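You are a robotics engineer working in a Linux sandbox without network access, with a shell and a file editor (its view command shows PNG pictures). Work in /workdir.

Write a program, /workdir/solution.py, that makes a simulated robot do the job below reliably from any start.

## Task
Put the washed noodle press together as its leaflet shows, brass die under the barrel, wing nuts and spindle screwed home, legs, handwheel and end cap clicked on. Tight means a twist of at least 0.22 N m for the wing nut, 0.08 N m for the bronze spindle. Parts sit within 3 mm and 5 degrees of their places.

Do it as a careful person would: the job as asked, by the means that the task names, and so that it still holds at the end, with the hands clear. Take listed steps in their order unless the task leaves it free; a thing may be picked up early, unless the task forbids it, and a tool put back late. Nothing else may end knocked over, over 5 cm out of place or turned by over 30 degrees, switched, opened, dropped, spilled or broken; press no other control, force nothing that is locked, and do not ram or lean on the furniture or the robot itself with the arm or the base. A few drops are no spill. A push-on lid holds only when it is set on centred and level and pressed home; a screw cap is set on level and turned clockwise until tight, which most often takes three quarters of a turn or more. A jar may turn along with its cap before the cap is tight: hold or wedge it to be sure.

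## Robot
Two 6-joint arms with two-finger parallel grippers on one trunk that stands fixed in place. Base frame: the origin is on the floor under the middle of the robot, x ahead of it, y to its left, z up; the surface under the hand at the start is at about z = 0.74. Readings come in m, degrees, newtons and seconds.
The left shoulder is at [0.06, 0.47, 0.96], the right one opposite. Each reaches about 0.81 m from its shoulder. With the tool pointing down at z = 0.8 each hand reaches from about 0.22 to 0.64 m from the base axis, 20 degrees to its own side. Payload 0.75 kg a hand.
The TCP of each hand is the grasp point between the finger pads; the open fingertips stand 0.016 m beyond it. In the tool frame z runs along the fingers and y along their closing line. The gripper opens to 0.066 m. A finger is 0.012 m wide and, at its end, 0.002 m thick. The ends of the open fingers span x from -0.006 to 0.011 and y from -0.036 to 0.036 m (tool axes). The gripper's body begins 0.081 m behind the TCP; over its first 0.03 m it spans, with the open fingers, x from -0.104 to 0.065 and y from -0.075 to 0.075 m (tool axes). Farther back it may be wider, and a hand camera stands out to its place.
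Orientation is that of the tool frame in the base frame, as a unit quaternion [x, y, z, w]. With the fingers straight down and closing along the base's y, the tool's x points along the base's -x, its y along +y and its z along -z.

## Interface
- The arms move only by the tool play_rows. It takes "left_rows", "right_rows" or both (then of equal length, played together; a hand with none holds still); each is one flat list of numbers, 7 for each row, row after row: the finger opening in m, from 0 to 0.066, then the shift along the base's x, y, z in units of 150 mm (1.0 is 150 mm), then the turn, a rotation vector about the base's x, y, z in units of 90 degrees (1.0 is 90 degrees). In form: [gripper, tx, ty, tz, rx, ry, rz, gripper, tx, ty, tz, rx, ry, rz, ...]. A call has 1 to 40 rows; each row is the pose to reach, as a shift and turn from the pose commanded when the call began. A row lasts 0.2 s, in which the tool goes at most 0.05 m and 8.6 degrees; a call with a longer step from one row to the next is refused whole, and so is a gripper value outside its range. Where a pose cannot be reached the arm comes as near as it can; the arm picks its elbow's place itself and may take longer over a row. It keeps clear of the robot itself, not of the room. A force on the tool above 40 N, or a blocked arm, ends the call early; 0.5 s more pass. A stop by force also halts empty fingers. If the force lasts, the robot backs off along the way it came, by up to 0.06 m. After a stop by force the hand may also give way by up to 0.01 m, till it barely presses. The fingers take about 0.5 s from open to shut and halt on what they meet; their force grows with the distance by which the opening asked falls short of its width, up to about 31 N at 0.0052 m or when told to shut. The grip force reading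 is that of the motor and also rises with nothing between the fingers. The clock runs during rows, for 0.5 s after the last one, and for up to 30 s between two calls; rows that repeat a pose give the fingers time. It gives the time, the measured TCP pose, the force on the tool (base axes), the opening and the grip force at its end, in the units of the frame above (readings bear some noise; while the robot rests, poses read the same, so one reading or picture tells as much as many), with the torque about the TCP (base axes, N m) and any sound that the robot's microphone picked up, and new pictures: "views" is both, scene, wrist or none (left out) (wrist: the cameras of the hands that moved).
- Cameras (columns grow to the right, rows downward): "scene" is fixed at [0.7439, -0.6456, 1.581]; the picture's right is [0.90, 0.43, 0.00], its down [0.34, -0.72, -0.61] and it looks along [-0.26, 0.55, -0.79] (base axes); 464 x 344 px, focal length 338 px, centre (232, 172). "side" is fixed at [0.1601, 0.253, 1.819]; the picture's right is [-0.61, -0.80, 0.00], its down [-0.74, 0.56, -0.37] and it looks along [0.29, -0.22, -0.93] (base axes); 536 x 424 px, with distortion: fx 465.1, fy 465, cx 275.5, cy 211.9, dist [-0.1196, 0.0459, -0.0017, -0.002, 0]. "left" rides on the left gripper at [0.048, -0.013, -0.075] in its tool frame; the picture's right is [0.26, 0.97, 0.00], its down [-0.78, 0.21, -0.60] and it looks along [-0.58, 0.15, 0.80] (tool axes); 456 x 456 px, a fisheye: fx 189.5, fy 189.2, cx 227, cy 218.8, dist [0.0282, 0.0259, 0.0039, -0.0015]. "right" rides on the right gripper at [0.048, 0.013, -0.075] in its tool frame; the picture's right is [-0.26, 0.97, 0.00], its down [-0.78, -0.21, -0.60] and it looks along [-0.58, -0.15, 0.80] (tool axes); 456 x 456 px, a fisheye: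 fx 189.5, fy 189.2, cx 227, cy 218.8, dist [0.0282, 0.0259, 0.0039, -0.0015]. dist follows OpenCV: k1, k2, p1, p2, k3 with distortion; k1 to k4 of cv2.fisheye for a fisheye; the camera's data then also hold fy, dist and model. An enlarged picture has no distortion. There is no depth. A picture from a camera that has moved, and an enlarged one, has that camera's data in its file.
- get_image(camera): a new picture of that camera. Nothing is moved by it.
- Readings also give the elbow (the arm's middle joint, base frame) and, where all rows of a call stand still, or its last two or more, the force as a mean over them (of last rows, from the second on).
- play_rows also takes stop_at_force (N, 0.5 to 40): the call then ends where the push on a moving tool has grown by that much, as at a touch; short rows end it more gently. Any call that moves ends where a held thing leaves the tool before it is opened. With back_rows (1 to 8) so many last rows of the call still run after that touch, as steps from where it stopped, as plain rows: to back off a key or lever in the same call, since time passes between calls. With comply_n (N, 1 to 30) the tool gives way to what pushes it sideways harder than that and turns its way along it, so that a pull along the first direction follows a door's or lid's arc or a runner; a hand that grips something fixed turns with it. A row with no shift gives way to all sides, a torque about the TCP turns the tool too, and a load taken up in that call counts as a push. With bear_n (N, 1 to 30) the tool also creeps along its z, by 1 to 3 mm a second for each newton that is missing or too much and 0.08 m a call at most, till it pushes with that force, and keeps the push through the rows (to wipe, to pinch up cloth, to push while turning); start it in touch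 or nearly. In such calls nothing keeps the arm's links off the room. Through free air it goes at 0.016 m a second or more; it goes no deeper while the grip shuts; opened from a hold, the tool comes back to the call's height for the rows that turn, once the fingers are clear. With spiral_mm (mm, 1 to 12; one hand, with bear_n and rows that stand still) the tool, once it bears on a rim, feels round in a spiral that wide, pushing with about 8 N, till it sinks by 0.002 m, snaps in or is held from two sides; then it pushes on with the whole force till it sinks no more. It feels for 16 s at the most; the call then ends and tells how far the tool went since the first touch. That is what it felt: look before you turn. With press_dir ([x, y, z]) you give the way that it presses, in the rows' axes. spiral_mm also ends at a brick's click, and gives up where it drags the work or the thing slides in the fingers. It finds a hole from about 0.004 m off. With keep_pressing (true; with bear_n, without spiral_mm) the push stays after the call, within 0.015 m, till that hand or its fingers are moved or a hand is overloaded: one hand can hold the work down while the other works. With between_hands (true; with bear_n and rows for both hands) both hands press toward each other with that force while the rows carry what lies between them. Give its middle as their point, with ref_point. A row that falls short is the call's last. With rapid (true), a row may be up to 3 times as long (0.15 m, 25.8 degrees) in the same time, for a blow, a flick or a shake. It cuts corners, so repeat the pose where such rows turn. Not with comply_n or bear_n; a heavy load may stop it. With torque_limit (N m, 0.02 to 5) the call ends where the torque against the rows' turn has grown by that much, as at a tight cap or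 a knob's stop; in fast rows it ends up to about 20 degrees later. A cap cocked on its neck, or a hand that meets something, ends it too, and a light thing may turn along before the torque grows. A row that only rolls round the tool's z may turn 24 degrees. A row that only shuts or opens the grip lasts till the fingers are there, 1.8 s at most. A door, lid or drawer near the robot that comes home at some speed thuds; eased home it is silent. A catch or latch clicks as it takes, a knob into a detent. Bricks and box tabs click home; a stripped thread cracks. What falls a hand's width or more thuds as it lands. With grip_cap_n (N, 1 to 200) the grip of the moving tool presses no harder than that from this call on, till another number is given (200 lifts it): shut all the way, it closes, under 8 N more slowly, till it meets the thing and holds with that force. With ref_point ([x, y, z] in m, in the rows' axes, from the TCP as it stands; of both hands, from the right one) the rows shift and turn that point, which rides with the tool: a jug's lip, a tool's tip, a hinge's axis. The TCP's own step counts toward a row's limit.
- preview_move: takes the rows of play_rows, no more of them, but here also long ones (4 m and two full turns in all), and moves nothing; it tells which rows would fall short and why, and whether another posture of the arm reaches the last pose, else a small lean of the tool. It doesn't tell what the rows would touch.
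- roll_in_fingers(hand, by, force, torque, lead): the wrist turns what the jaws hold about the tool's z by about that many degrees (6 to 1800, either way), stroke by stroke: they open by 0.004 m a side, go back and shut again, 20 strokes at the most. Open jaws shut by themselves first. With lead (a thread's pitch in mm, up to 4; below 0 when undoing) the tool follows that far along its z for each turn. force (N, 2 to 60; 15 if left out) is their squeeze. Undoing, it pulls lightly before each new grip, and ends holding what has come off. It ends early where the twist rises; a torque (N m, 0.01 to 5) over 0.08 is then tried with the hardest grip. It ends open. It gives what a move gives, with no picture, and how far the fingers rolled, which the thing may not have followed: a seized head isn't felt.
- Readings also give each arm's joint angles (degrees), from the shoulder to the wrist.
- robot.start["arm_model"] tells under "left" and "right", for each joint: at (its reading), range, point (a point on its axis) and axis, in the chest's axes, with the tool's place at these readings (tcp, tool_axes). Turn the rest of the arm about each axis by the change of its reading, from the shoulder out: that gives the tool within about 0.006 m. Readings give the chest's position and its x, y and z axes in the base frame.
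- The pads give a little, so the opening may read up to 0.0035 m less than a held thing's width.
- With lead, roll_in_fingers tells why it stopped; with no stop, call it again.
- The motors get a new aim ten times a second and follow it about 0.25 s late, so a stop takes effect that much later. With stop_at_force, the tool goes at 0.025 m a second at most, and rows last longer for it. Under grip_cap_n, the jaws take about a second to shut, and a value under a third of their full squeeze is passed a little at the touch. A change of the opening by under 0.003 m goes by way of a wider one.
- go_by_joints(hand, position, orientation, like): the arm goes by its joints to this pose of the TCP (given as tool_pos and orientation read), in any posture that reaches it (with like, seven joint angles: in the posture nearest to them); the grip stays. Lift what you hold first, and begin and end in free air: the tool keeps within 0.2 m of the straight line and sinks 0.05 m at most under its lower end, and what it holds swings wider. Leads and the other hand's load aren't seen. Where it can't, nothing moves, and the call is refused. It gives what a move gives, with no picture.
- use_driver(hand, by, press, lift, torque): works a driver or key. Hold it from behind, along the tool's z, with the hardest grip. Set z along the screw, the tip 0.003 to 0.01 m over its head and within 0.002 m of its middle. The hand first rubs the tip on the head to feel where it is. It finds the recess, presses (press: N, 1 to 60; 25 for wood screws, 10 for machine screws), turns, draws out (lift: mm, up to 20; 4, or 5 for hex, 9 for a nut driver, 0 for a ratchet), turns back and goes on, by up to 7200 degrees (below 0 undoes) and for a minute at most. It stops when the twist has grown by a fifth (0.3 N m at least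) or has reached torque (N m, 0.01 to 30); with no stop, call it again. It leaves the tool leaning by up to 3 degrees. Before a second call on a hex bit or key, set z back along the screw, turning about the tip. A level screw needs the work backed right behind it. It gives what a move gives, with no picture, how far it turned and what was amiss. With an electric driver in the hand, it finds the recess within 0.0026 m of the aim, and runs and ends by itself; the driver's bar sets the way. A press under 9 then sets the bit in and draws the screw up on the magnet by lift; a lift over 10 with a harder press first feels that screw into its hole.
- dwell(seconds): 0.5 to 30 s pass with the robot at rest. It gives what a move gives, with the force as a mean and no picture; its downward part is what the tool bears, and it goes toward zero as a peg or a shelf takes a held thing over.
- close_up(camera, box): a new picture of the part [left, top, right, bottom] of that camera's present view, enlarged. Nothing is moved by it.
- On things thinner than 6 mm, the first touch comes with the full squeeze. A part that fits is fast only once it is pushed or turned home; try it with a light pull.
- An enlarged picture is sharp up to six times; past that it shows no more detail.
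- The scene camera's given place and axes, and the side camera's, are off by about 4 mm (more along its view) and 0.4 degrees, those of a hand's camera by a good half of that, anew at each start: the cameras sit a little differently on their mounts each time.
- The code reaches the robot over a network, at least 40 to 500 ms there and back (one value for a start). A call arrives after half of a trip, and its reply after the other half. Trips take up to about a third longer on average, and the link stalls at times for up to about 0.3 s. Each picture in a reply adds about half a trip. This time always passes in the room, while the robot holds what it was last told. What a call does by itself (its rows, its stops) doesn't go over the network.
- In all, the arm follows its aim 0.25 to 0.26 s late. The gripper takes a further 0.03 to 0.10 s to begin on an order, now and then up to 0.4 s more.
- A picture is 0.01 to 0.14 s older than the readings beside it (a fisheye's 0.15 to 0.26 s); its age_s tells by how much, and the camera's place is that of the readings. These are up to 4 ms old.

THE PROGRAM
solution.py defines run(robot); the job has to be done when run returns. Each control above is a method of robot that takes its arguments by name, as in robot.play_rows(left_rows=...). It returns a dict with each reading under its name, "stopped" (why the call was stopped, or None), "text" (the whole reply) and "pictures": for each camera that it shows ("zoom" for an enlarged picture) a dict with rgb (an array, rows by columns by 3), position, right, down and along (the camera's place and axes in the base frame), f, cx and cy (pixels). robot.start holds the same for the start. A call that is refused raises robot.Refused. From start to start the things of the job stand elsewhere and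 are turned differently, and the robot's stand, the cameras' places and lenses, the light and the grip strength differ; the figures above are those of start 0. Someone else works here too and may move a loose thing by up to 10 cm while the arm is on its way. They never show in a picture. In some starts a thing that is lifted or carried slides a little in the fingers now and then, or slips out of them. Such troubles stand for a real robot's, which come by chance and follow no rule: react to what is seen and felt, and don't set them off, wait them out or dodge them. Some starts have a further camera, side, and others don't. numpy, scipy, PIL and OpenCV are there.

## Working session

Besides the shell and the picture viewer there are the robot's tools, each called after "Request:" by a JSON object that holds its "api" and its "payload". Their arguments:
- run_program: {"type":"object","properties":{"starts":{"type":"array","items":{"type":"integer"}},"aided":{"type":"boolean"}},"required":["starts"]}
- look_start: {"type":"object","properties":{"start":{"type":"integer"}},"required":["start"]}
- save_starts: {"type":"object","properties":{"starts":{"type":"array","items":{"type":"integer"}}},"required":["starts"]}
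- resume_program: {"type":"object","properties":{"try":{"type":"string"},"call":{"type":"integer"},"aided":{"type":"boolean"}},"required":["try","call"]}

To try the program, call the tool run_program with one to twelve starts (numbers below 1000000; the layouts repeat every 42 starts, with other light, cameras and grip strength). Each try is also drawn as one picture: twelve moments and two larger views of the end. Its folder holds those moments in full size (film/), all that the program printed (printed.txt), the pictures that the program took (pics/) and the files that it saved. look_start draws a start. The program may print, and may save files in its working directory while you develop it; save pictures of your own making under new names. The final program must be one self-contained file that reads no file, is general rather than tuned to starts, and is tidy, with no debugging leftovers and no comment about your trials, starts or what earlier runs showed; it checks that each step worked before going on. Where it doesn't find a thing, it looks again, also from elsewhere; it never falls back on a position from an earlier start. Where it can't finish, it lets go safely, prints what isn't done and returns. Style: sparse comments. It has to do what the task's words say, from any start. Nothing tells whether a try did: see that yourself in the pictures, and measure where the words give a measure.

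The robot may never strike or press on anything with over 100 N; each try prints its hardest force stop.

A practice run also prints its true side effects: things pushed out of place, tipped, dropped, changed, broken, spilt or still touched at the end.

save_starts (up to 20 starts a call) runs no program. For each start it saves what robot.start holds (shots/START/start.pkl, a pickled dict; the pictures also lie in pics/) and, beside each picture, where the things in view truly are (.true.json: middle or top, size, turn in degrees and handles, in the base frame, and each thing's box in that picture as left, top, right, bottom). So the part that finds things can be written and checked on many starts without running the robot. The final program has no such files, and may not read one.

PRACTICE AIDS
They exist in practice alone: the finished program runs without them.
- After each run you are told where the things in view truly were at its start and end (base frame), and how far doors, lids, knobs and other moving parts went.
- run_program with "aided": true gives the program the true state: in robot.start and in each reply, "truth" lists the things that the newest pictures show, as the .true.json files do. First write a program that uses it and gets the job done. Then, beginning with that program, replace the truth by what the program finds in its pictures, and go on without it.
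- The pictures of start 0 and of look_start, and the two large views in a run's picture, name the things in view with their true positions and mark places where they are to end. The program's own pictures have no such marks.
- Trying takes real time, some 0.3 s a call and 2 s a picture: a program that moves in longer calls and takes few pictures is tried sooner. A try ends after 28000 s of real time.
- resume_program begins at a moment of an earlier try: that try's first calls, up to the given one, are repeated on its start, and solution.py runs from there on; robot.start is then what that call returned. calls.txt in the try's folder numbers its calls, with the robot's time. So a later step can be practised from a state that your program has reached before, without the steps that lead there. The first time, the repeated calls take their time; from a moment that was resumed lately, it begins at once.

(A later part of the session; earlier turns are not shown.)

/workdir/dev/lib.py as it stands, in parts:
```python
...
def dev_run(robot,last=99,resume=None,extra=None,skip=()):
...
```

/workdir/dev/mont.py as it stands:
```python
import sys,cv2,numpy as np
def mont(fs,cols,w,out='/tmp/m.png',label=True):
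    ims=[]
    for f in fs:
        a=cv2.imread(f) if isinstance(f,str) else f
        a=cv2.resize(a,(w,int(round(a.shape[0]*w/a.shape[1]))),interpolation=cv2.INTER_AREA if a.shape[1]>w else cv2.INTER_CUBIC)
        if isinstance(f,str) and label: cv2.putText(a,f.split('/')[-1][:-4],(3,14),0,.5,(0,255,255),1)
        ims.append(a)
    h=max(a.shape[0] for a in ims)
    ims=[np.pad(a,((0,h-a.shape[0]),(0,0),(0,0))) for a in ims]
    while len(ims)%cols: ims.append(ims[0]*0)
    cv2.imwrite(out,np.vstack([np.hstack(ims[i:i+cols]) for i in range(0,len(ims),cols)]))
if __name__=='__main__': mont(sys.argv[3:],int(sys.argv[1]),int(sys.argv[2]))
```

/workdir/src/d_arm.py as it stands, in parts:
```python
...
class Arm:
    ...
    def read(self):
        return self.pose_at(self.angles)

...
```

```bash
cd /workdir; sed -n 1,300p src/g_work.py
```

```text
# ---------------------------------------------------------------- looking

SURE, PASSABLE = 0.7, 0.6
TOURS = (((0.4, 0.36), (0.62, 0.3), (0.42, 0.1), (0.42, -0.1), (0.62, -0.28), (0.4, -0.34)), ((0.5, -0.4), (0.5, -0.15), (0.5, 0.15), (0.5, 0.43)))


def root(cov):
    return np.linalg.cholesky(cov + np.diag([0.1 * MM] * 3 + [0.02 * DEG] * 3) ** 2)


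def moved_pivot(spread, old, new):
    """Errors given as shift and turn about one point, as they look about another."""
    return np.vstack([spread[:3] - skews(new - old) @ spread[3:], spread[3:]])


def aligned(T, like, period):
    """T turned about its own axis, by what leaves it looking the same, to be nearest to like."""
    turn = yaw_of(inv(T) @ like)
    return spin(T, turn - wrap(turn, period) if period else turn)


def upright(T):
    return flat(*T[:3, 3], yaw_of(T))


class Workplace:
    """The two arms, the cameras and what is known of the bench."""

    def __init__(self, robot):
        self.link, self.scene = Link(robot), Scene()
        self.arms = [Arm(self.link, hand) for hand in HANDS]
        self.fixed = {name: View(picture) for name, picture in robot.start["pictures"].items() if name not in HANDS}
        self.parks = {arm.hand: self.best_park(arm) for arm in self.arms}
        self.active, self.base, self.carry, self.lost = list(self.arms), None, None, None

    # ---- moving

    def best_park(self, arm):
        side = 1 if arm.hand == "left" else -1
        P = grid(np.arange(0.28, 0.72, 0.02), np.arange(-0.44, 0.5, 0.02), BENCH + 0.02).reshape(-1, 3)

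        def hides(T):
            bodies = arm_bodies(arm.shoulder, arm.joints(T))
            return sum((2 if name == "scene" else 1) * (view.hidden(P, bodies) & view.inside(view.project(P))).sum() for name, view in self.fixed.items())

        parks = [frame(arm.shoulder + [0.24 * np.cos(a), 0.24 * np.sin(a), 0.1], tool_turn(a, 0)) for a in side * DEG * np.array([-20, 10, 55, -50, -80])]
        return min(parks, key=hides)

    def travel(self, arm, goal):
        for other in self.active:
            if other is not arm:
                self.park(other)
        self.active = [arm]
        arm.follow(route(self.scene, arm, goal, max(arm.opening, arm.width), arm.held and arm.held.body), learn=False)

    def park(self, arm):
        if arm in self.active:
            arm.follow(route(self.scene, arm, arm.true_of(self.parks[arm.hand]), arm.width), learn=False)
            self.active = [a for a in self.active if a is not arm]

    # ---- finding

    def tiles(self, name):
        """Enlarged pictures of the whole bench from a fixed camera."""
        lens = self.fixed[name]
        P = np.concatenate([grid(np.linspace(*WORK_AREA[:, 0], 20), np.linspace(*WORK_AREA[:, 1], 40), z) for z in (BENCH, BENCH + 0.06)])
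        uv = lens.project(P.reshape(-1, 3))
        uv = uv[lens.inside(uv, 0)]
        size, views = lens.size / 2.6, []
        if len(uv) < 50:
            return views
        low, high = uv.min(0), np.maximum(uv.max(0), uv.min(0) + size)
        counts = np.ceil((high - low) / (size - 6)).astype(int)
        for corner in itertools.product(*(np.linspace(low[k], high[k] - size[k], counts[k]) for k in (0, 1))):
            box = np.r_[corner, corner + size]
            if np.all((uv > box[:2]) & (uv < box[2:]), 1).sum() > 12:
                box = np.clip(box, 0, np.tile(lens.size, 2)).astype(int).tolist()
                views.append(View(self.link.call("close_up", camera=name, box=box)["pictures"]["zoom"]))
        for view in views:
            view.pose = lens.pose @ inv(lens.given) @ view.given
            view.blockers = [b for arm in self.arms for b in arm_bodies(arm.shoulder, arm.angles)]
        return views

    def fixed_views(self):
        for arm in self.arms:
            self.park(arm)
        return {name: views for name in self.fixed for views in [self.tiles(name)] if views}

    def find_base(self, groups):
        fits = []
        for views in groups.values():
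            for score, T in search([Sheet(views)], KINDS["base"])[:1]:
                fit = fit_body(views, SHAPES["base"], T, spread_of([4, 4, 0], [0, 0, 2]))
                DEV.note("base", score, fit.quality, fit.count)  # dev
                if score > PASSABLE and fit.quality > 0.45:
                    fits.append(fit)
        if not fits:
            return False
        best = max(fits, key=lambda f: f.quality * f.count).pose
        agreeing = [gap(best, f.pose) for f in fits if abs(gap(best, f.pose)[5]) < 3 * DEG]
        self.base = Thing(KINDS["base"], nudged(best, np.mean(agreeing, 0)))
        self.base.fitted = True
        for name in groups.keys() & self.fixed.keys():
            views = groups[name]
            before = views[0].pose.copy()
            fit = fit_camera(views, [self.base.body], before, spread_of(6, 0.45))
            self.fixed[name].pose = fit.pose @ inv(before) @ self.fixed[name].pose
        return True

    def claim(self, sheets, thing):
        self.scene.things.append(thing)
        for sheet in sheets:
            sheet.cover(*thing.body)

    def find_all(self, groups, least):
        """Searches the pictures for every part; tells the names of those not found."""
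        sheets, missing = [Sheet(views) for views in groups], []
        self.scene.things = []
        self.claim(sheets, self.base)
        for kind in list(KINDS.values())[1:]:
            found = []
            for score, T in search(sheets, kind):
                if score > least and len(found) < kind.count and self.vacant(kind, T):
                    DEV.note("found", kind.name, score, T[:2, 3], yaw_of(T) / DEG, quiet=True)  # dev
                    found.append(Thing(kind, T))
                    self.claim(sheets, found[-1])
                    if kind.name == "seal":
                        self.claim(sheets, Thing(None, flat(*T[:2, 3], BENCH), SHAPES["stand"]))
            missing += [kind.name] * (kind.count - len(found)) * (kind.name != "holder")
        self.scene.map_clutter(sheets)
        return missing

    def vacant(self, kind, T):
        P = apply(T, kind.inner)
        return all(t.shape.distance(apply(inv(t.pose), P)).min() > -1 * MM for t in self.scene.things)

    def locate(self, arm, views, tool, things):
        """The true pose of the hand, from known things in its pictures."""
        q = arm.angles
        spread = 1.3 * root(arm.misreading.predict(q)[1] + np.diag([0.6 * MM] * 3 + [0.2 * DEG] * 3) ** 2)
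        rest = [(t.shape, t.pose, 2 * MM) for t in self.scene.things if t not in things]
        fit = fit_camera(views, [t.body for t in things], tool, spread, rest)
        DEV.note("locate", fit.quality, fit.count, gap(tool, fit.pose) / UNITS)  # dev
        if fit.quality < 0.4 or fit.count < 50:
            return None
        loose = 0.0 if all(t.fitted for t in things) else 1.5 * MM
        arm.misreading.add(q, gap(arm.read, fit.pose), fit.cov + np.diag([loose, loose, loose, 0, 0, 0]) ** 2)
        return fit.pose

    def overlook(self, arm, centre, height, tilt, swing=0.0, sharp=False):
        """Looks down on a part of the bench; gives the pictures once the hand's pose in them is known."""
        out = unit((centre - arm.shoulder) * [1, 1, 0])
        T = frame(centre * [1, 1, 0] + UP * (BENCH + height), tool_turn(np.arctan2(out[1], out[0]) + swing, tilt))
        while arm.margin(T) < 0.02 and norm(T[:3, 3] - arm.shoulder) > 0.3:
            T = shifted(T, -0.01 * out)
        while self.scene.room(arm, T, OPEN, close=False)[0] < 0.025 and T[2, 3] < BENCH + 0.36:
            T = shifted(T, 0.015 * UP - 0.008 * out)
        arm.opening = OPEN
        self.travel(arm, T)
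        spots = [centre + rot(UP * a) @ out * 0.07 for a in (-2.2, 2.2)] if sharp else []
        views, tool = arm.views(*[(spot, 0.13) for spot in spots], whole=True)
        found = self.locate(arm, views, tool, self.scene.things) if self.base else tool
        DEV.show("overlook", views[-1:], [t.body for t in self.scene.things])  # dev
        return views if found is not None else None

    def tour(self, spots):
        looks = [self.overlook(self.arms[y < 0], np.array([x, y, BENCH]), 0.22, 0.0, sharp=True) for x, y in spots]
        return [views for views in looks if views]

    def survey(self):
        """Finds the base and the parts, and learns how the arms misread their poses."""
        for arm in self.arms:
            arm.resync()
        groups = self.fixed_views()
        spots = [(0.44, 0.08), (0.44, -0.08), (0.4, 0.2)]
        while not self.find_base(groups):
            if not spots:
                raise Setback("the press base is not to be seen")
            groups["hand"] = self.tour([spots.pop(0)])[0]
        groups = list(groups.values())
        missing = self.find_all(groups, SURE)
        DEV.note("missing", missing)  # dev
        axis = self.base.pose[:3, 3]
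        for arm in self.arms:
            side = 1 if arm.hand == "left" else -1
            for centre, height, tilt, swing in ((axis + [-0.08, side * 0.08, 0], 0.22, 12, 0), (axis + [-0.07, side * 0.07, 0], 0.18, 32, 25 * side),
                                                (np.array([0.42, side * 0.24, BENCH]), 0.2, 12, -25 * side)):
                with contextlib.suppress(Stuck):
                    self.overlook(arm, centre, height, tilt * DEG, swing * DEG)
        if missing:
            groups += self.tour(TOURS[0])
            if self.find_all(groups, SURE):
                self.find_all(groups, PASSABLE)

    def nearest_arm(self, point):
        return min(self.arms, key=lambda arm: norm(arm.shoulder - point) - 0.1 * (arm in self.active))

    def inspect(self, arm, thing, pose):
        """Fits a thing's edges near a pose, in a fresh picture."""
        views, tool = arm.views((apply(pose, thing.shape.middle), thing.shape.radius + 0.03), whole=True)
        self.locate(arm, views, tool, [t for t in self.scene.things if t.fitted and t is not thing])
        fit = fit_body(views[:1], thing.shape, pose, spread_of([1.5, 1.5, 3], [4, 4, 4 * bool(thing.kind.period)]), self.scene.covers(thing))
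        DEV.note("inspect", thing.name, fit.quality, fit.count, gap(pose, fit.pose) / UNITS)  # dev
        DEV.show("inspect", views[:1], [(thing.shape, fit.pose)])  # dev
        return fit

    def search_in(self, groups, thing, area, least):
        """Searches pictures for a thing that is not in the scene; tells whether it was found and put there."""
        sheets, kind = [Sheet(views) for views in groups if views], copy.copy(thing.kind)
        if thing.pose is not None:
            kind.rests = BENCH
        for sheet, other in itertools.product(sheets, self.scene.things):
            sheet.cover(*other.body)
        for score, T in search(sheets, kind, area) if sheets else ():
            DEV.note("searched", kind.name, score, T[:2, 3], yaw_of(T) / DEG)  # dev
            if score > least and self.vacant(kind, T):
                if thing.pose is not None and norm(T[:3, 3] - thing.pose[:3, 3]) < 8 * MM:
                    thing.faintest -= 0.06
                thing.pose, thing.fitted = T, False
                self.scene.add_found(thing)
                return True
        return False

    def search_near(self, thing):
        centre = thing.pose[:3, 3]
        views = self.overlook(self.nearest_arm(centre), centre, 0.2, 0.0, sharp=True)
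        area = np.clip(centre[:2] + [[-0.15], [0.15]], *(WORK_AREA + [[-0.04], [0.06]]))
        return self.search_in([views], thing, area, SURE)

    def search_widely(self, thing):
        if self.search_in(self.fixed_views().values(), thing, WORK_AREA, SURE):
            return True
        return any(self.search_in(self.tour(spots), thing, WORK_AREA, PASSABLE) for spots in TOURS)

    def lose(self, thing):
        """Notes that a thing has to be looked for, beginning where it was last."""
        if self.carry and self.carry.thing is thing:
            arm = self.carry.arm
            thing.pose = arm.true_of(arm.read) @ thing.pose
            self.carry, arm.held, arm.load = None, None, 0.0
        else:
            self.scene.things.remove(thing)
        self.lost = thing


# ---------------------------------------------------------------- handling

class Handling(Workplace):
    """Takes things, and sets them down or into their seats."""

    def sight(self, arm, thing, doubt):
        """Measures where a thing stands from the hand; gives the hand's true pose."""
        centre = apply(thing.pose, thing.shape.middle)
        views, tool = arm.views((centre, thing.shape.radius + 0.022))
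        own = spread_of([doubt, doubt, 0.3], [0, 0, doubt * 0.03 / thing.kind.size * bool(thing.kind.period)])
        hand = moved_pivot(1.2 * root(arm.misreading.predict(arm.angles)[1]), tool[:3, 3], centre)
        fit = fit_body(views, thing.shape, thing.pose, root(own @ own.T + hand @ hand.T), self.scene.covers(thing), most=70)
        DEV.note("sight", thing.name, fit.quality, fit.count, gap(thing.pose, fit.pose) / UNITS)  # dev
        DEV.show("sight", views, [(thing.shape, fit.pose)])  # dev
        if fit.quality < thing.faintest:
            self.lose(thing)
            raise Setback("it is not where it was")
        pose = flat(*fit.pose[:2, 3], thing.pose[2, 3], yaw_of(fit.pose))
        true = pose @ inv(fit.pose) @ tool
        cov = moved_pivot(root(fit.cov + own @ own.T + np.diag([2 * MM, 2 * MM, 0.3 * MM, 0, 0, 3 * DEG]) ** 2), centre, tool[:3, 3])
        arm.misreading.add(arm.angles, gap(arm.read, true), cov @ cov.T)
        thing.pose = pose
        return true

    def steer(self, arm, tool, aim):
        """The read pose that brings the hand from its true pose now, tool, to aim."""
        return arm.read_of(nudged(aim, gap(tool, arm.true_of(arm.read))))

    def reach_for(self, plan):
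        """Sets the open fingers at the grasp and closes them; gives the read pose that they were aimed at."""
        arm, grasp, thing = plan.arm, plan.grasp, plan.thing
        turn = yaw_of(inv(thing.pose) @ plan.source)
        away = standoff(self.scene, arm, plan.source @ grasp.pose, grasp.opening, thing)[0]
        arm.opening = grasp.opening
        self.travel(arm, shifted(plan.source @ grasp.pose, away))
        tool = self.sight(arm, thing, 4)
        aim = spin(thing.pose, turn) @ grasp.pose
        arm.line(self.steer(arm, tool, shifted(aim, 0.85 * away)), self.steer(arm, tool, shifted(aim, 3 * MM * UP)))
        tool = self.sight(arm, thing, 1)
        aim = self.steer(arm, tool, spin(thing.pose, turn) @ grasp.pose)
        for _ in range(3):
            arm.line(aim)
            DEV.note("at grasp", gap(aim, arm.read) / UNITS)  # dev
            if norm(gap(aim, arm.read)[:3]) < 2 * MM:
                break
        if grasp.force:
            arm.grip(min(grasp.opening, grasp.width + 5 * MM), 0.0, force=grasp.force)
            plan.gripped = arm.width
            DEV.note("width", arm.width / MM, arm.reading("gripper_force"))  # dev
            if not max(grasp.width - 4.5 * MM, 1 * MM) < arm.width < grasp.width + 3 * MM:
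                arm.grip(grasp.opening)
                self.withdraw(arm, thing)
                self.lose(thing)
                raise Setback("the fingers missed it")
        return aim
```

```bash
cd /workdir; sed -n 300,600p src/g_work.py
```

```text
        return aim

    def drag(self, plan):
        arm, thing, tool = plan.arm, plan.thing, plan.source @ plan.grasp.pose
        self.reach_for(plan)
        pull = gap(tool, plan.goal @ plan.grasp.pose)
        try:
            arm.line(nudged(arm.read, pull), pace=4 * MM, learn=False)
            thing.pose = nudged(thing.pose, pull, tool[:3, 3])
            arm.grip(plan.grasp.opening)
            self.withdraw(arm, thing)
        finally:
            self.lose(thing)

    def take(self, plan):
        arm, grasp, thing = plan.arm, plan.grasp, plan.thing
        aim = self.reach_for(plan)
        miss = plan.source[:3, :3].T @ gap(aim, arm.read)[:3]
        closing = grasp.pose[:3, 1]
        thing.pose, thing.quality = inv(shifted(grasp.pose, miss - closing * (miss @ closing))), 0.0
        self.scene.things.remove(thing)
        arm.held, self.carry = thing, plan
        arm.lift(free_height(self.scene, arm, np.arange(0.03, 0.081, 0.005)))
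        DEV.note("load", arm.load)  # dev
        views, tool = arm.views((apply(arm.true_of(arm.read) @ thing.pose, thing.shape.middle), thing.shape.radius + 0.02))
        self.feel(arm, views, tool, 2.0)

    def check_hold(self):
        if self.carry and self.carry.arm.width < 0.5 * self.carry.gripped:
            self.lose(self.carry.thing)
            raise Setback("it has slipped out of the fingers")

    def feel(self, arm, views, tool, doubt):
        """Measures how the held thing lies in the hand, seeking farther down if it has slid; tells whether it was seen."""
        self.check_hold()
        held, covers = arm.held, self.scene.covers()
        turn = np.kron(np.eye(2), tool[:3, :3])

        def fit_from(T, doubt):
            spread = turn @ spread_of([doubt, 0.4 * doubt, doubt], [0.5 * doubt, 1.5 * doubt, 0.5 * doubt])
            spread = moved_pivot(spread, tool[:3, 3], apply(T, held.shape.middle))
            if held.kind.period:
                spread = np.c_[spread, np.r_[0, 0, 0, T[:3, 2]] * doubt * (0.7 if held.kind.large else 3) * DEG]
            return fit_body(views, held.shape, T, spread, covers, most=50)

        T = tool @ held.pose
        fit = fit_from(T, doubt)
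        if fit.quality < max(0.52, held.quality - 0.12):
            slides = np.arange(0, min(held.shape.high[2], 0.036), 7 * MM)
            starts = [nudged(T, np.r_[-slide * T[:3, 2], pitch * DEG * tool[:3, 1]], tool[:3, 3]) for slide in slides for pitch in (0, -9, 9)]
            other = max((fit_from(start, 2.5) for start in starts), key=lambda f: f.quality * min(f.count, 0.7 * fit.count + 1))
            DEV.note("sought", fit.quality, other.quality, other.count, gap(T, other.pose) / UNITS)  # dev
            fit = other if other.quality > fit.quality + 0.07 else fit
        pose = inv(tool) @ (fit.pose if held.kind.period else aligned(fit.pose, T, 0))
        DEV.note("feel", fit.quality, fit.count, gap(held.pose, pose) / UNITS)  # dev
        DEV.show("feel", views, [(held.shape, fit.pose)])  # dev
        if fit.quality < held.faintest - 0.04:
            return False
        held.pose, held.quality = pose, fit.quality
        return True

    def measure(self, arm, seat, doubt):
        """The hand's true pose by the seat, with the held thing and the seat measured in the same pictures."""
        held = arm.held
        centre = (apply(arm.true_of(arm.read) @ held.pose, held.shape.middle) + seat.pose[:3, 3] + UP * seat.clear) / 2
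        views, tool = arm.views((centre, held.shape.radius + 0.03), whole=True)
        if not self.feel(arm, views[:1], tool, doubt) and seat.host:
            raise Setback("it is not to be made out in the fingers")
        for view in views:
            view.blockers.append((held.shape, tool @ held.pose, 1 * MM))
        located = self.locate(arm, views, tool, [t for t in self.scene.things if t.fitted or not seat.host])
        true = tool if located is None else located
        if seat.host:
            host, loose = self.scene.named(seat.host)[0], 4 if located is None else 1
            fit = fit_body(views[:1], host.shape, host.pose, spread_of([0.6, 0.6, 0.3], 0) * loose, self.scene.covers(host))
            DEV.note("host", fit.quality, fit.count, gap(host.pose, fit.pose)[:3] / MM)  # dev
            if fit.quality > 0.4:
                true = shifted(true, host.pose[:3, 3] - fit.pose[:3, 3])
            elif located is None:
                raise Setback("the press is not to be made out from here")
        DEV.show("measure", views, [t.body for t in self.scene.things] + [(held.shape, true @ held.pose)])  # dev
        return true

    def seek(self, arm, over, widest):
        """Bears lightly on a rim and feels round the read pose over in a spiral; tells whether the held thing sank."""
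        level = arm.read[2, 3]
        over = shifted(over, (level - over[2, 3] - 0.5 * MM) * UP)
        radii = np.sqrt(np.arange(0.6 ** 2, widest ** 2, 0.27))
        spiral = np.c_[np.cos(6 * radii), np.sin(6 * radii), 0 * radii] * radii[:, None] * MM
        for stretch in np.array_split(spiral, len(spiral) // 5 + 1):
            arm.follow([arm.joints(shifted(over, d)) for d in stretch], learn=False, force=-4 * UP)
            DEV.note("seek", norm(stretch[-1]) / MM, gap(over, arm.read) / UNITS, arm.reading("ft_force"))  # dev
            if arm.read[2, 3] < level - 1.3 * MM:
                return True
        return False

    def rock(self, arm, angle):
        """Bears lightly and turns the held thing to and fro."""
        here, centre = arm.read, (arm.true_of(arm.read) @ arm.held.pose)[:3, 3]
        turns = angle * np.sin(np.arange(1, 13) * np.pi / 6)
        arm.follow([arm.joints(nudged(here, np.r_[-0.5 * MM * UP, a * UP], centre)) for a in turns], learn=False, force=-4 * UP)

    def lower(self, arm, seated, entries):
        """Lowers the hand to a read pose through openings at these heights; tells how far it stays above."""
        def sink(stop):
            arm.line(shifted(seated, stop * UP), pace=3 * MM, learn=False)
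            DEV.note("lowered", stop / MM, gap(seated, arm.read) / UNITS)  # dev
            return arm.read[2, 3] - seated[2, 3]

        for entry in entries:
            stop = max(entry - 6 * MM, -1.5 * MM)
            left = sink(stop)
            if left > entry - min(2.5 * MM, 0.4 * entry):
                if self.seek(arm, seated, 4.3 if entry > 6 * MM else 2.2):
                    seated = shifted(seated, (arm.read - seated)[:3, 3] * [1, 1, 0])
                elif entry > 6 * MM:
                    return left
            if arm.held.kind.large and entry > 0.015:
                for angle in (1, 2, 3):
                    left = sink(entry - 11 * MM)
                    if left > entry - 8 * MM:
                        self.rock(arm, angle * DEG)
                    else:
                        break
                else:
                    return left
        left = sink(-1.5 * MM)
        if left > 4.5 * MM:
            self.rock(arm, 1 * DEG)
            left = sink(-3 * MM)
        return left

    def clicked(self, since):
        """Whether the last that was heard of a catch, after so many sounds, is that it took."""
        return [s for s in self.link.sounds[since:] if s in ("snap", "pop")][-1:] == ["snap"]

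    def press(self, arm, since, most):
        """Presses down, harder by steps until a catch takes, and eases off slowly."""
        q, force = arm.angles, 0.0
        for level in (6, 11, 17, 24):
            if self.clicked(since) or level > most:
                break
            arm.push(q, [-UP * f for f in np.linspace(force, level, 5)[1:]])
            q, force = arm.angles, level
            DEV.note("pressed", force, arm.reading("ft_force"))  # dev
        if force:
            arm.push(q, [-UP * f for f in np.linspace(force, 1.5, int(force / 2) + 2)[1:]])

    def workable(self, plan, seat):
        """Whether the hand has reach and room at the goal, with the thing as it lies in the fingers."""
        tools = np.array([shifted(plan.goal, h * UP) @ inv(plan.thing.pose) for h in (0, seat.rise)])
        return plan.arm.margin(tools).min() + self.scene.daring > 0 and self.scene.room(plan.arm, tools[0], plan.grasp.release)[0] > -2.5 * MM

    def put(self, plan, seat):
        """Brings the held thing into a seat, and makes sure of that while it is still held."""
        arm, held, goal, since = plan.arm, plan.thing, plan.goal, len(self.link.sounds)
        self.travel(arm, shifted(goal, (seat.rise + 5 * MM) * UP) @ inv(held.pose))
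        for k in range(5):
            tool = self.measure(arm, seat, 0.7 if k else 1.5)
            if not self.workable(plan, seat):
                raise Setback("it has slid in the fingers")
            aim, miss = goal @ inv(held.pose), gap(tool @ held.pose, goal)
            DEV.note("hover", miss / UNITS)  # dev
            if k == 4 or k and norm(miss[:2]) < 2 * MM and norm(miss[3:]) < 2 * DEG:
                break
            arm.line(self.steer(arm, tool, shifted(aim, seat.rise * UP)))
        seated = self.steer(arm, tool, aim)
        for k in range(3):
            arm.line(shifted(seated, UP * (seat.clear + (4 - k) * MM)))
            DEV.note("above", gap(seated, arm.read) / UNITS)  # dev
            if norm(gap(seated, arm.read)[:2]) < 0.6 * MM:
                break
        left = self.lower(arm, seated, seat.entries)
        if seat.force and left < 0.012:
            self.press(arm, since, seat.force)
        DEV.note("inside", left / MM, self.clicked(since))  # dev
        if seat.host:
            tool = self.measure(arm, seat, 1.0)
            miss = gap(goal, tool @ held.pose)
            DEV.note("seen at", miss / UNITS)  # dev
            inside = miss[2] < np.clip(0.6 * min(seat.entries, default=0), 2.8 * MM, 4.5 * MM) and norm(miss[:2]) < 3.5 * MM
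            if not (self.clicked(since) if seat.click else inside):
                raise Setback("it did not go in")

    def let_go(self, plan):
        arm, thing = plan.arm, plan.thing
        self.carry, arm.held, arm.load, thing.pose = None, None, 0.0, plan.goal
        self.scene.things.append(thing)
        arm.grip(plan.grasp.release)
        self.withdraw(arm, thing)

    def withdraw(self, arm, thing):
        away = standoff(self.scene, arm, arm.true_of(arm.read), arm.opening, thing)[0]
        arm.line(shifted(arm.read, away), learn=False)

    def regain(self):
        """Gets the working hand clear after a setback, and finds out whether it still has its load."""
        self.link.call("dwell", seconds=0.8)
        with contextlib.suppress(Setback):
            self.check_hold()
        for arm in self.active:
            if arm.held:
                arm.line(shifted(arm.read, free_height(self.scene, arm, np.arange(0, 0.081, 0.005)) * UP), pace=3 * MM, learn=False)
                continue
            if arm.opening < 2 * MM:
                arm.grip(min(arm.width + 0.014, OPEN))
            with self.scene.changed([self.lost] if self.lost and self.lost.pose[2, 3] < BENCH + 0.015 else []):
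                if self.scene.room(arm, arm.true_of(arm.read), arm.opening, close=False)[0] < 0.01:
                    self.withdraw(arm, self.lost)

    def look_at(self, thing, pose):
        """Goes where the hand's camera has a free view of a pose, and fits the thing there."""
        arm = self.nearest_arm(pose[:3, 3])
        out = unit((pose[:3, 3] - arm.shoulder) * [1, 1, 0])
        self.overlook(arm, pose[:3, 3] - 0.05 * out, pose[2, 3] - BENCH + thing.shape.high[2] + 0.06, 25 * DEG)
        return self.inspect(arm, thing, pose)

    def strayed(self, thing):
        """Whether a thing that is not seen in its seat turns up on the bench."""
        self.scene.things.remove(thing)
        try:
            return self.search_near(thing) or self.search_in(self.fixed_views().values(), thing, WORK_AREA, SURE)
        finally:
            if thing not in self.scene.things:
                self.scene.things.append(thing)

    def confirm(self, arm, seat, thing):
        """Looks whether a thing that was let go sits in its seat."""
        def astray(fit):
            off = gap(thing.pose, fit.pose)
            return norm(off[:2]) > 3.5 * MM or abs(off[2]) > 3.5 * MM or norm(off[3:5]) > 7 * DEG

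        fit = self.inspect(arm, thing, thing.pose)
        if fit.quality < thing.faintest or astray(fit):
            fit = self.look_at(thing, thing.pose)
        if fit.quality < thing.faintest - 0.05 and self.strayed(thing):
            raise Setback("it has fallen out of its seat")
        if fit.quality > thing.faintest and astray(fit) and not seat.click:
            thing.pose = upright(fit.pose)
            raise Setback("it sits askew")

    def refind(self, seat):
        """Looks for the lost part, also in its seat."""
        thing = self.lost or Thing(KINDS[seat.name], None)
        if thing.pose is None or not self.search_near(thing):
            for pose in () if thing.pose is None else (thing.pose, aligned(seat.pose, thing.pose, seat.period)):
                if norm(pose[:2, 3] - thing.pose[:2, 3]) < 0.03 and lean_of(pose) < 0.1 * DEG:
                    fit = self.look_at(thing, pose)
                    if fit.quality > thing.faintest + 0.08:
                        thing.pose = flat(*fit.pose[:2, 3], pose[2, 3], yaw_of(fit.pose))
                        self.scene.things.append(thing)
                        break
            else:
                if not self.search_widely(thing):
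                    raise Setback("it is not to be found")
        self.lost = None

    def loose(self, name):
        return [t for t in self.scene.named(name) if not t.fitted]

    def advance(self, seat):
        """Moves a part once: into its seat, or to a better place on the bench."""
        if self.lost or not (self.carry or self.loose(seat.name)):
            self.refind(seat)
        if not self.carry:
            plan = cheapest(plan_move(self.scene, self.arms, thing, seat) for thing in ([seat.meant] if seat.meant else self.loose(seat.name)))
            if not np.isfinite(plan.cost):
                raise Stuck("no hand can take it to its place")
            DEV.note("PLAN", seat.name, plan.arm.hand, plan.cost, "drag" if plan.dragging else "rest" if plan.resting else "seat", "tilt", 180 - lean_of(plan.grasp.pose) / DEG, plan.source[:2, 3], plan.goal[:2, 3])  # dev
            if plan.dragging:
                return self.drag(plan)
            self.take(plan)
        plan, since = self.carry, len(self.link.sounds)
        self.set_down(seat)
        if plan.resting:
            return None
        if seat.host:
            if seat.click and not self.clicked(since):
                raise Setback("its catch has come open")
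            self.confirm(plan.arm, seat, plan.thing)
        plan.thing.fitted, seat.part = bool(seat.host), plan.thing
        return None

    def set_down(self, seat):
        plan = self.carry

        def place():
            return Seat(seat.name, plan.goal) if plan.resting else seat

        if plan.tries > 1 or not self.workable(plan, place()):
            replan(self.scene, plan, seat)
            DEV.note("REPLAN", plan.resting, plan.goal[:2, 3])  # dev
        plan.tries += 1
        self.put(plan, place())
        self.let_go(plan)
```

```bash
cd /workdir; cat src/h_screw.py
```

```text
# ---------------------------------------------------------------- screwing

TURN = 2 * np.pi
# How far a part goes down its thread, the height of the fingertips on it and their opening (mm).
THREADS = {"wing nut": (7.5, 5, 52), "spindle": (15.3, 33, 46)}


class Unseen(Setback):
    """A part is not seen on its thread."""


class Swing:
    """A hand's clockwise stroke about an upright axis: its tilt, and the azimuths from first down to last."""

    def __init__(self, arm, tilt, first, last):
        self.arm, self.tilt, self.first, self.last = arm, tilt, first, last
        self.now = (first + last) / 2

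    @property
    def span(self):
        return self.first - self.last


class Screw:
    """A part on its thread."""

    def __init__(self, seat):
        travel, self.tip, opening = THREADS[seat.name]
        self.thing, self.travel, self.opening = seat.part, travel * MM, opening * MM
        self.home = shifted(seat.pose, -self.travel * UP)

    @property
    def height(self):
        return self.thing.pose[2, 3] - self.home[2, 3]

    def tool(self, tilt, azimuth, height=None):
        """The tool's pose on the part. Wings are tall enough to be taken at one level all the way down."""
        height = 0.0 if self.thing.kind.period else self.height if height is None else height
        return frame(self.home[:3, 3] + UP * height) @ pinch(self.tip, 10, tilt, azimuth)


def best_swing(scene, arms, screw):
    """The longest stroke that is within reach and has room, with no more tilt than is worth it."""
    swings = []
    for arm, tilt in itertools.product(arms, np.arange(0, 71, 2.5) * DEG):
        out = screw.home[:2, 3] - arm.shoulder[:2]
        azimuths = np.arctan2(out[1], out[0]) + np.arange(120, -121, -3) * DEG
        low, high = (np.array([screw.tool(tilt, a, height) for a in azimuths]) for height in (0.0, screw.travel))
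        free = np.minimum(arm.margin(low), arm.margin(high)) + scene.daring > 7 * MM
        with scene.changed(gone=[screw.thing]):
            free[free] = scene.room(arm, low[free], screw.opening) > 6 * MM
        for good, run in itertools.groupby(range(len(free)), free.__getitem__):
            run = list(run)
            if good and len(run) > 10:
                swings.append(Swing(arm, tilt, azimuths[run[0]], azimuths[run[-1]]))
    if not swings:
        raise Stuck("no hand can turn it")
    best = max(swings, key=lambda s: min(s.span, 170 * DEG) - 0.7 * s.tilt)
    spare = max(best.span - 150 * DEG, 0.15 * (best.span - 60 * DEG), 0) / 2
    return Swing(best.arm, best.tilt, best.first - spare, best.last + spare)


def stroke_ends(swing, wings, most):
    """The azimuths of a stroke that takes wings at this yaw by their tips or their hub, and leaves them so for the next."""
    def firm(lead):
        lead = np.abs(wrap(lead, np.pi))
        return (lead < 7 * DEG) | (lead > 58 * DEG)

    lead, steps = swing.first + np.pi / 2 - wings, np.arange(0, swing.span + 1e-6, 2 * DEG)
    skips = steps[firm(lead - steps) & (steps < swing.span - 28 * DEG)]
    skip = skips[0] if len(skips) else 0.0
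    turns = steps[(steps <= min(swing.span - skip, most)) & (steps >= 28 * DEG)]
    turn = turns[firm(lead + turns)].max(initial=0) or turns[-1]
    return swing.first - skip, swing.first - skip - turn


class Screwing(Handling):
    """Turns parts with a leaning hand, which swings about the thread's axis."""

    def watch(self, arm, screw, locate=True):
        """Measures the part's height on its thread and the yaw of its wings."""
        thing, winged = screw.thing, bool(screw.thing.kind.period)
        views, tool = arm.views((apply(thing.pose, thing.shape.middle), thing.shape.radius + 0.014), whole=locate)
        if locate:
            self.locate(arm, views, tool, [t for t in self.scene.things if t.fitted and t is not thing])
        rises = np.array([-1.5, 1.5] if winged else [-6, -3, 0, 3]) * MM
        yaws = np.arange(0, np.pi, 12 * DEG) if winged else [0.0]
        spread, covers = spread_of([0.8, 0.8, 1.5], [0, 0, 6 * winged]), self.scene.covers(thing)
        fits = [fit_body(views[:1], thing.shape, thing.pose @ flat(0, 0, z, yaw), spread, covers) for z in rises for yaw in yaws]
        fit = max(fits, key=lambda f: f.quality)
        DEV.note("watch", fit.quality, fit.count, (fit.pose - screw.home)[:3, 3] / MM, wrap(yaw_of(fit.pose), np.pi) / DEG)  # dev
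        DEV.show("watch", views[:1], [(thing.shape, fit.pose)])  # dev
        if fit.quality < 0.28:
            raise Unseen("it is not to be seen on its thread")
        thing.pose = flat(*screw.home[:2, 3], max(fit.pose[2, 3], screw.home[2, 3]), yaw_of(fit.pose))

    def swing_to(self, swing, screw, azimuth, **options):
        arm, count = swing.arm, int(abs(azimuth - swing.now) / (7.5 * DEG)) + 2
        path = [arm.joints(arm.read_of(screw.tool(swing.tilt, a))) for a in np.linspace(swing.now, azimuth, count)[1:]]
        try:
            arm.follow(path, learn=False, **options)
        finally:
            closing = arm.true_of(arm.read)[:3, 1]
            middle = (swing.now + azimuth) / 2
            swing.now = middle + wrap(np.arctan2(-closing[0], closing[1]) - middle)

    def straddle(self, swing, screw):
        """Sets the open fingers round the part, and learns where the hand truly is along the stroke."""
        arm, swing.now = swing.arm, (swing.first + swing.last) / 2
        aim = screw.tool(swing.tilt, swing.now)
        away = standoff(self.scene, arm, aim, screw.opening, screw.thing)[0]
        arm.opening = screw.opening
        self.travel(arm, shifted(aim, away))
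        self.watch(arm, screw)
        aim = screw.tool(swing.tilt, swing.now)
        arm.line(arm.read_of(shifted(aim, 0.8 * away)), arm.read_of(shifted(aim, 3 * MM * UP)))
        self.watch(arm, screw)
        for azimuth in (swing.last, swing.first) if swing.span > 45 * DEG else ():
            self.swing_to(swing, screw, azimuth)
            self.watch(arm, screw)

    def stroke(self, swing, screw, first, last, squeeze, push):
        """Takes hold, turns, lets go and swings back; tells how far the hand turned."""
        arm = swing.arm
        if abs(first - swing.now) > 1 * DEG:
            self.swing_to(swing, screw, first)
        try:
            arm.grip(0.0, force=squeeze)
            width, before = arm.width, arm.twist  # dev
            if arm.width > 0.012:
                self.swing_to(swing, screw, last, force=-push * UP)
            DEV.note("stroke", (first - swing.now) / DEG, "w", width / MM, arm.width / MM, "twist", before, arm.twist, gap(arm.read_of(screw.tool(swing.tilt, swing.now)), arm.read)[:3] / MM)  # dev
        except Stopped:
            pass
        turn = first - swing.now
        arm.grip(screw.opening)
        self.swing_to(swing, screw, swing.first)
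        return turn

    def turn_nut(self, swing, screw):
        """Tight is when the nut stays behind in a stroke with the hardest grip, which carries well over 0.22 N m."""
        nut, turned, idle, near = screw.thing, 0.0, 0, False
        for count in range(120):
            wings, near = yaw_of(nut.pose), near or screw.height < 1.8 * MM
            ends = stroke_ends(swing, wings, 64 * DEG if near else np.pi)
            turn = self.stroke(swing, screw, *ends, 200 if near else 20, 3.0 * (turned < TURN))
            self.watch(swing.arm, screw, count % 6 == 5)
            gain = wrap(wings - yaw_of(nut.pose) - turn / 2, np.pi) + turn / 2
            turned += gain
            DEV.note("gain", gain / DEG, turned / TURN, near)  # dev
            idle = idle + 1 if abs(gain) < 12 * DEG and turn > 27 * DEG else 0
            if idle > 1 and not near:
                idle, near = 0, True
            if idle > 1 and screw.height < 2.8 * MM:
                return True
            if idle > 5 or turned > 4 * TURN and screw.height > screw.travel - 0.5 * MM:
                break
        return False

    def turn_spindle(self, swing, screw):
        """Tight is when it sinks no more and the fingers slide on its knob, which takes well over 0.08 N m."""
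        turned, idle = 0.0, 0
        while turned < 12 * TURN and idle < 5:
            height = screw.height
            for _ in range(int(TURN / swing.span / 2) + 1):
                turned += self.stroke(swing, screw, swing.first, swing.last, 15 + 4 * idle, 3.0 * (height > screw.travel - 2 * MM))
            self.watch(swing.arm, screw)
            DEV.note("turned", turned / TURN, idle)  # dev
            idle = idle + 1 if screw.height > height - 0.7 * MM else 0
            if idle and height < 2 * MM:
                return True
        return False

    def screw_home(self, seat):
        screw = Screw(seat)
        swing = best_swing(self.scene, self.arms, screw)
        DEV.note("SWING", swing.arm.hand, swing.tilt / DEG, swing.span / DEG)  # dev
        try:
            self.straddle(swing, screw)
        except Unseen:
            self.regain()
            if self.strayed(screw.thing):
                seat.part = None
            raise
        tight = (self.turn_nut if screw.thing.kind.period else self.turn_spindle)(swing, screw)
        self.withdraw(swing.arm, screw.thing)
        if not tight:
            if screw.height > screw.travel - 1.5 * MM:
                screw.thing.fitted, seat.part = False, None
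            raise Setback("it does not get tight")
```

```bash
cd /workdir; cat > dev/build.py <<'EOF'
import glob,re,sys
parts=[]
for f in sorted(glob.glob('/workdir/src/[a-z]_*.py')):
    lines=[l for l in open(f).read().split('\n') if not l.rstrip().endswith('# dev')]
    parts.append('\n'.join(lines).strip('\n'))
txt='\n\n\n'.join(parts)+'\n'
assert 'DEV' not in txt
compile(txt,'solution.py','exec')
open(sys.argv[1] if len(sys.argv)>1 else '/workdir/solution.py','w').write(txt)
print(len(txt.split('\n')),'lines')
EOF
cat solution.py; cp solution.py dev/stub.py; python3 dev/build.py /tmp/sol.py; python3 -m pyflakes /tmp/sol.py 2>&1 | head; cat dev/lg.py dev/ed.py; cat dev/s13.py | head -30
```

```text
import sys; sys.path.insert(0,'/workdir/dev')
from lib import *
def run(robot):
    dev_run(robot,last=0)
2543 lines
python3.13: No module named pyflakes
import sys,re
# compact log view: lg.py run [from_step [to_step]]
L=open(f'/workdir/runs/{sys.argv[1]}/log.txt').read().split('\n'); a=int(sys.argv[2]) if len(sys.argv)>2 else -1; b=int(sys.argv[3]) if len(sys.argv)>3 else 99
st=-1; buf=''
for l in L:
    m=re.search(r'=== STEP (\d+)',l)
    if m: st=int(m[1])
    if not a<=st<=b or re.search(r' (locate|feel|host|STATE|found|sought|above|load) ',l): continue
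    w=l.split()
    if len(w)>2 and w[2]=='stroke': buf=f'{w[0]} S{float(w[3]):.0f} w{float(w[5]):.0f}/{float(w[6]):.0f} m{w[9]} '+' '.join(w[10:]); continue
    if len(w)>2 and w[2]=='watch' and buf: buf+=f' q{w[3]} '+' '.join(w[5:8]); continue
    if len(w)>2 and w[2] in('gain','turned') and buf: print(buf,w[2][0],*w[3:5]); buf=''; continue
    print(l[:170])
def ed(f,*pairs):
    p='/workdir/src/'+f if not f.startswith('/') else f; s=open(p).read()
    for a,b in zip(pairs[::2],pairs[1::2]):
        if isinstance(a,tuple):
            i=s.index(a[0]); j=s.index(a[1],i+1) if a[1] else len(s); s=s[:i]+b+s[j:]
        else:
            assert s.count(a)==1,(s.count(a),a); s=s.replace(a,b)
    open(p,'w').write(s)
from lib import *
os.chdir('/workdir/dev/fake')
job=load_state('state_f9.pkl')[0]; sc=job.scene; th=job.loose('table')[0]; arm=job.arms[0]
sc.things=[t for t in sc.things if t.name not in('leg','dish')]
print('yaw',yaw_of(th.pose)/DEG)
for tilt in (0,10,20,30,40,45,50,55):
    row=[]
    for a in range(0,360,10):
        T=th.pose@pinch(9.5,10,tilt*DEG,a*DEG); az=wrap(yaw_of(th.pose)+a*DEG)/DEG
        if -110<az<60: row.append((az,arm.margin(T)/MM,sc.room(arm,T,.066,target=th)[0]/MM,sc.room(arm,T,.059,target=th)[0]/MM))
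    row.sort()
    if not tilt: print('  ',' '.join(f'{r[0]:10.0f}' for r in row))
    print(f'{tilt:2d}',' '.join(f'{r[1]:4.0f}/{r[2]:2.0f}/{r[3]:2.0f}' for r in row))
```

```bash
cd /workdir; cat > solution.py <<'EOF'
import sys; sys.path.insert(0,'/workdir/dev')
from lib import *
def run(robot):
    dev_run(robot)
EOF
cp solution.py dev/stub.py
```

```text
(no output)
```

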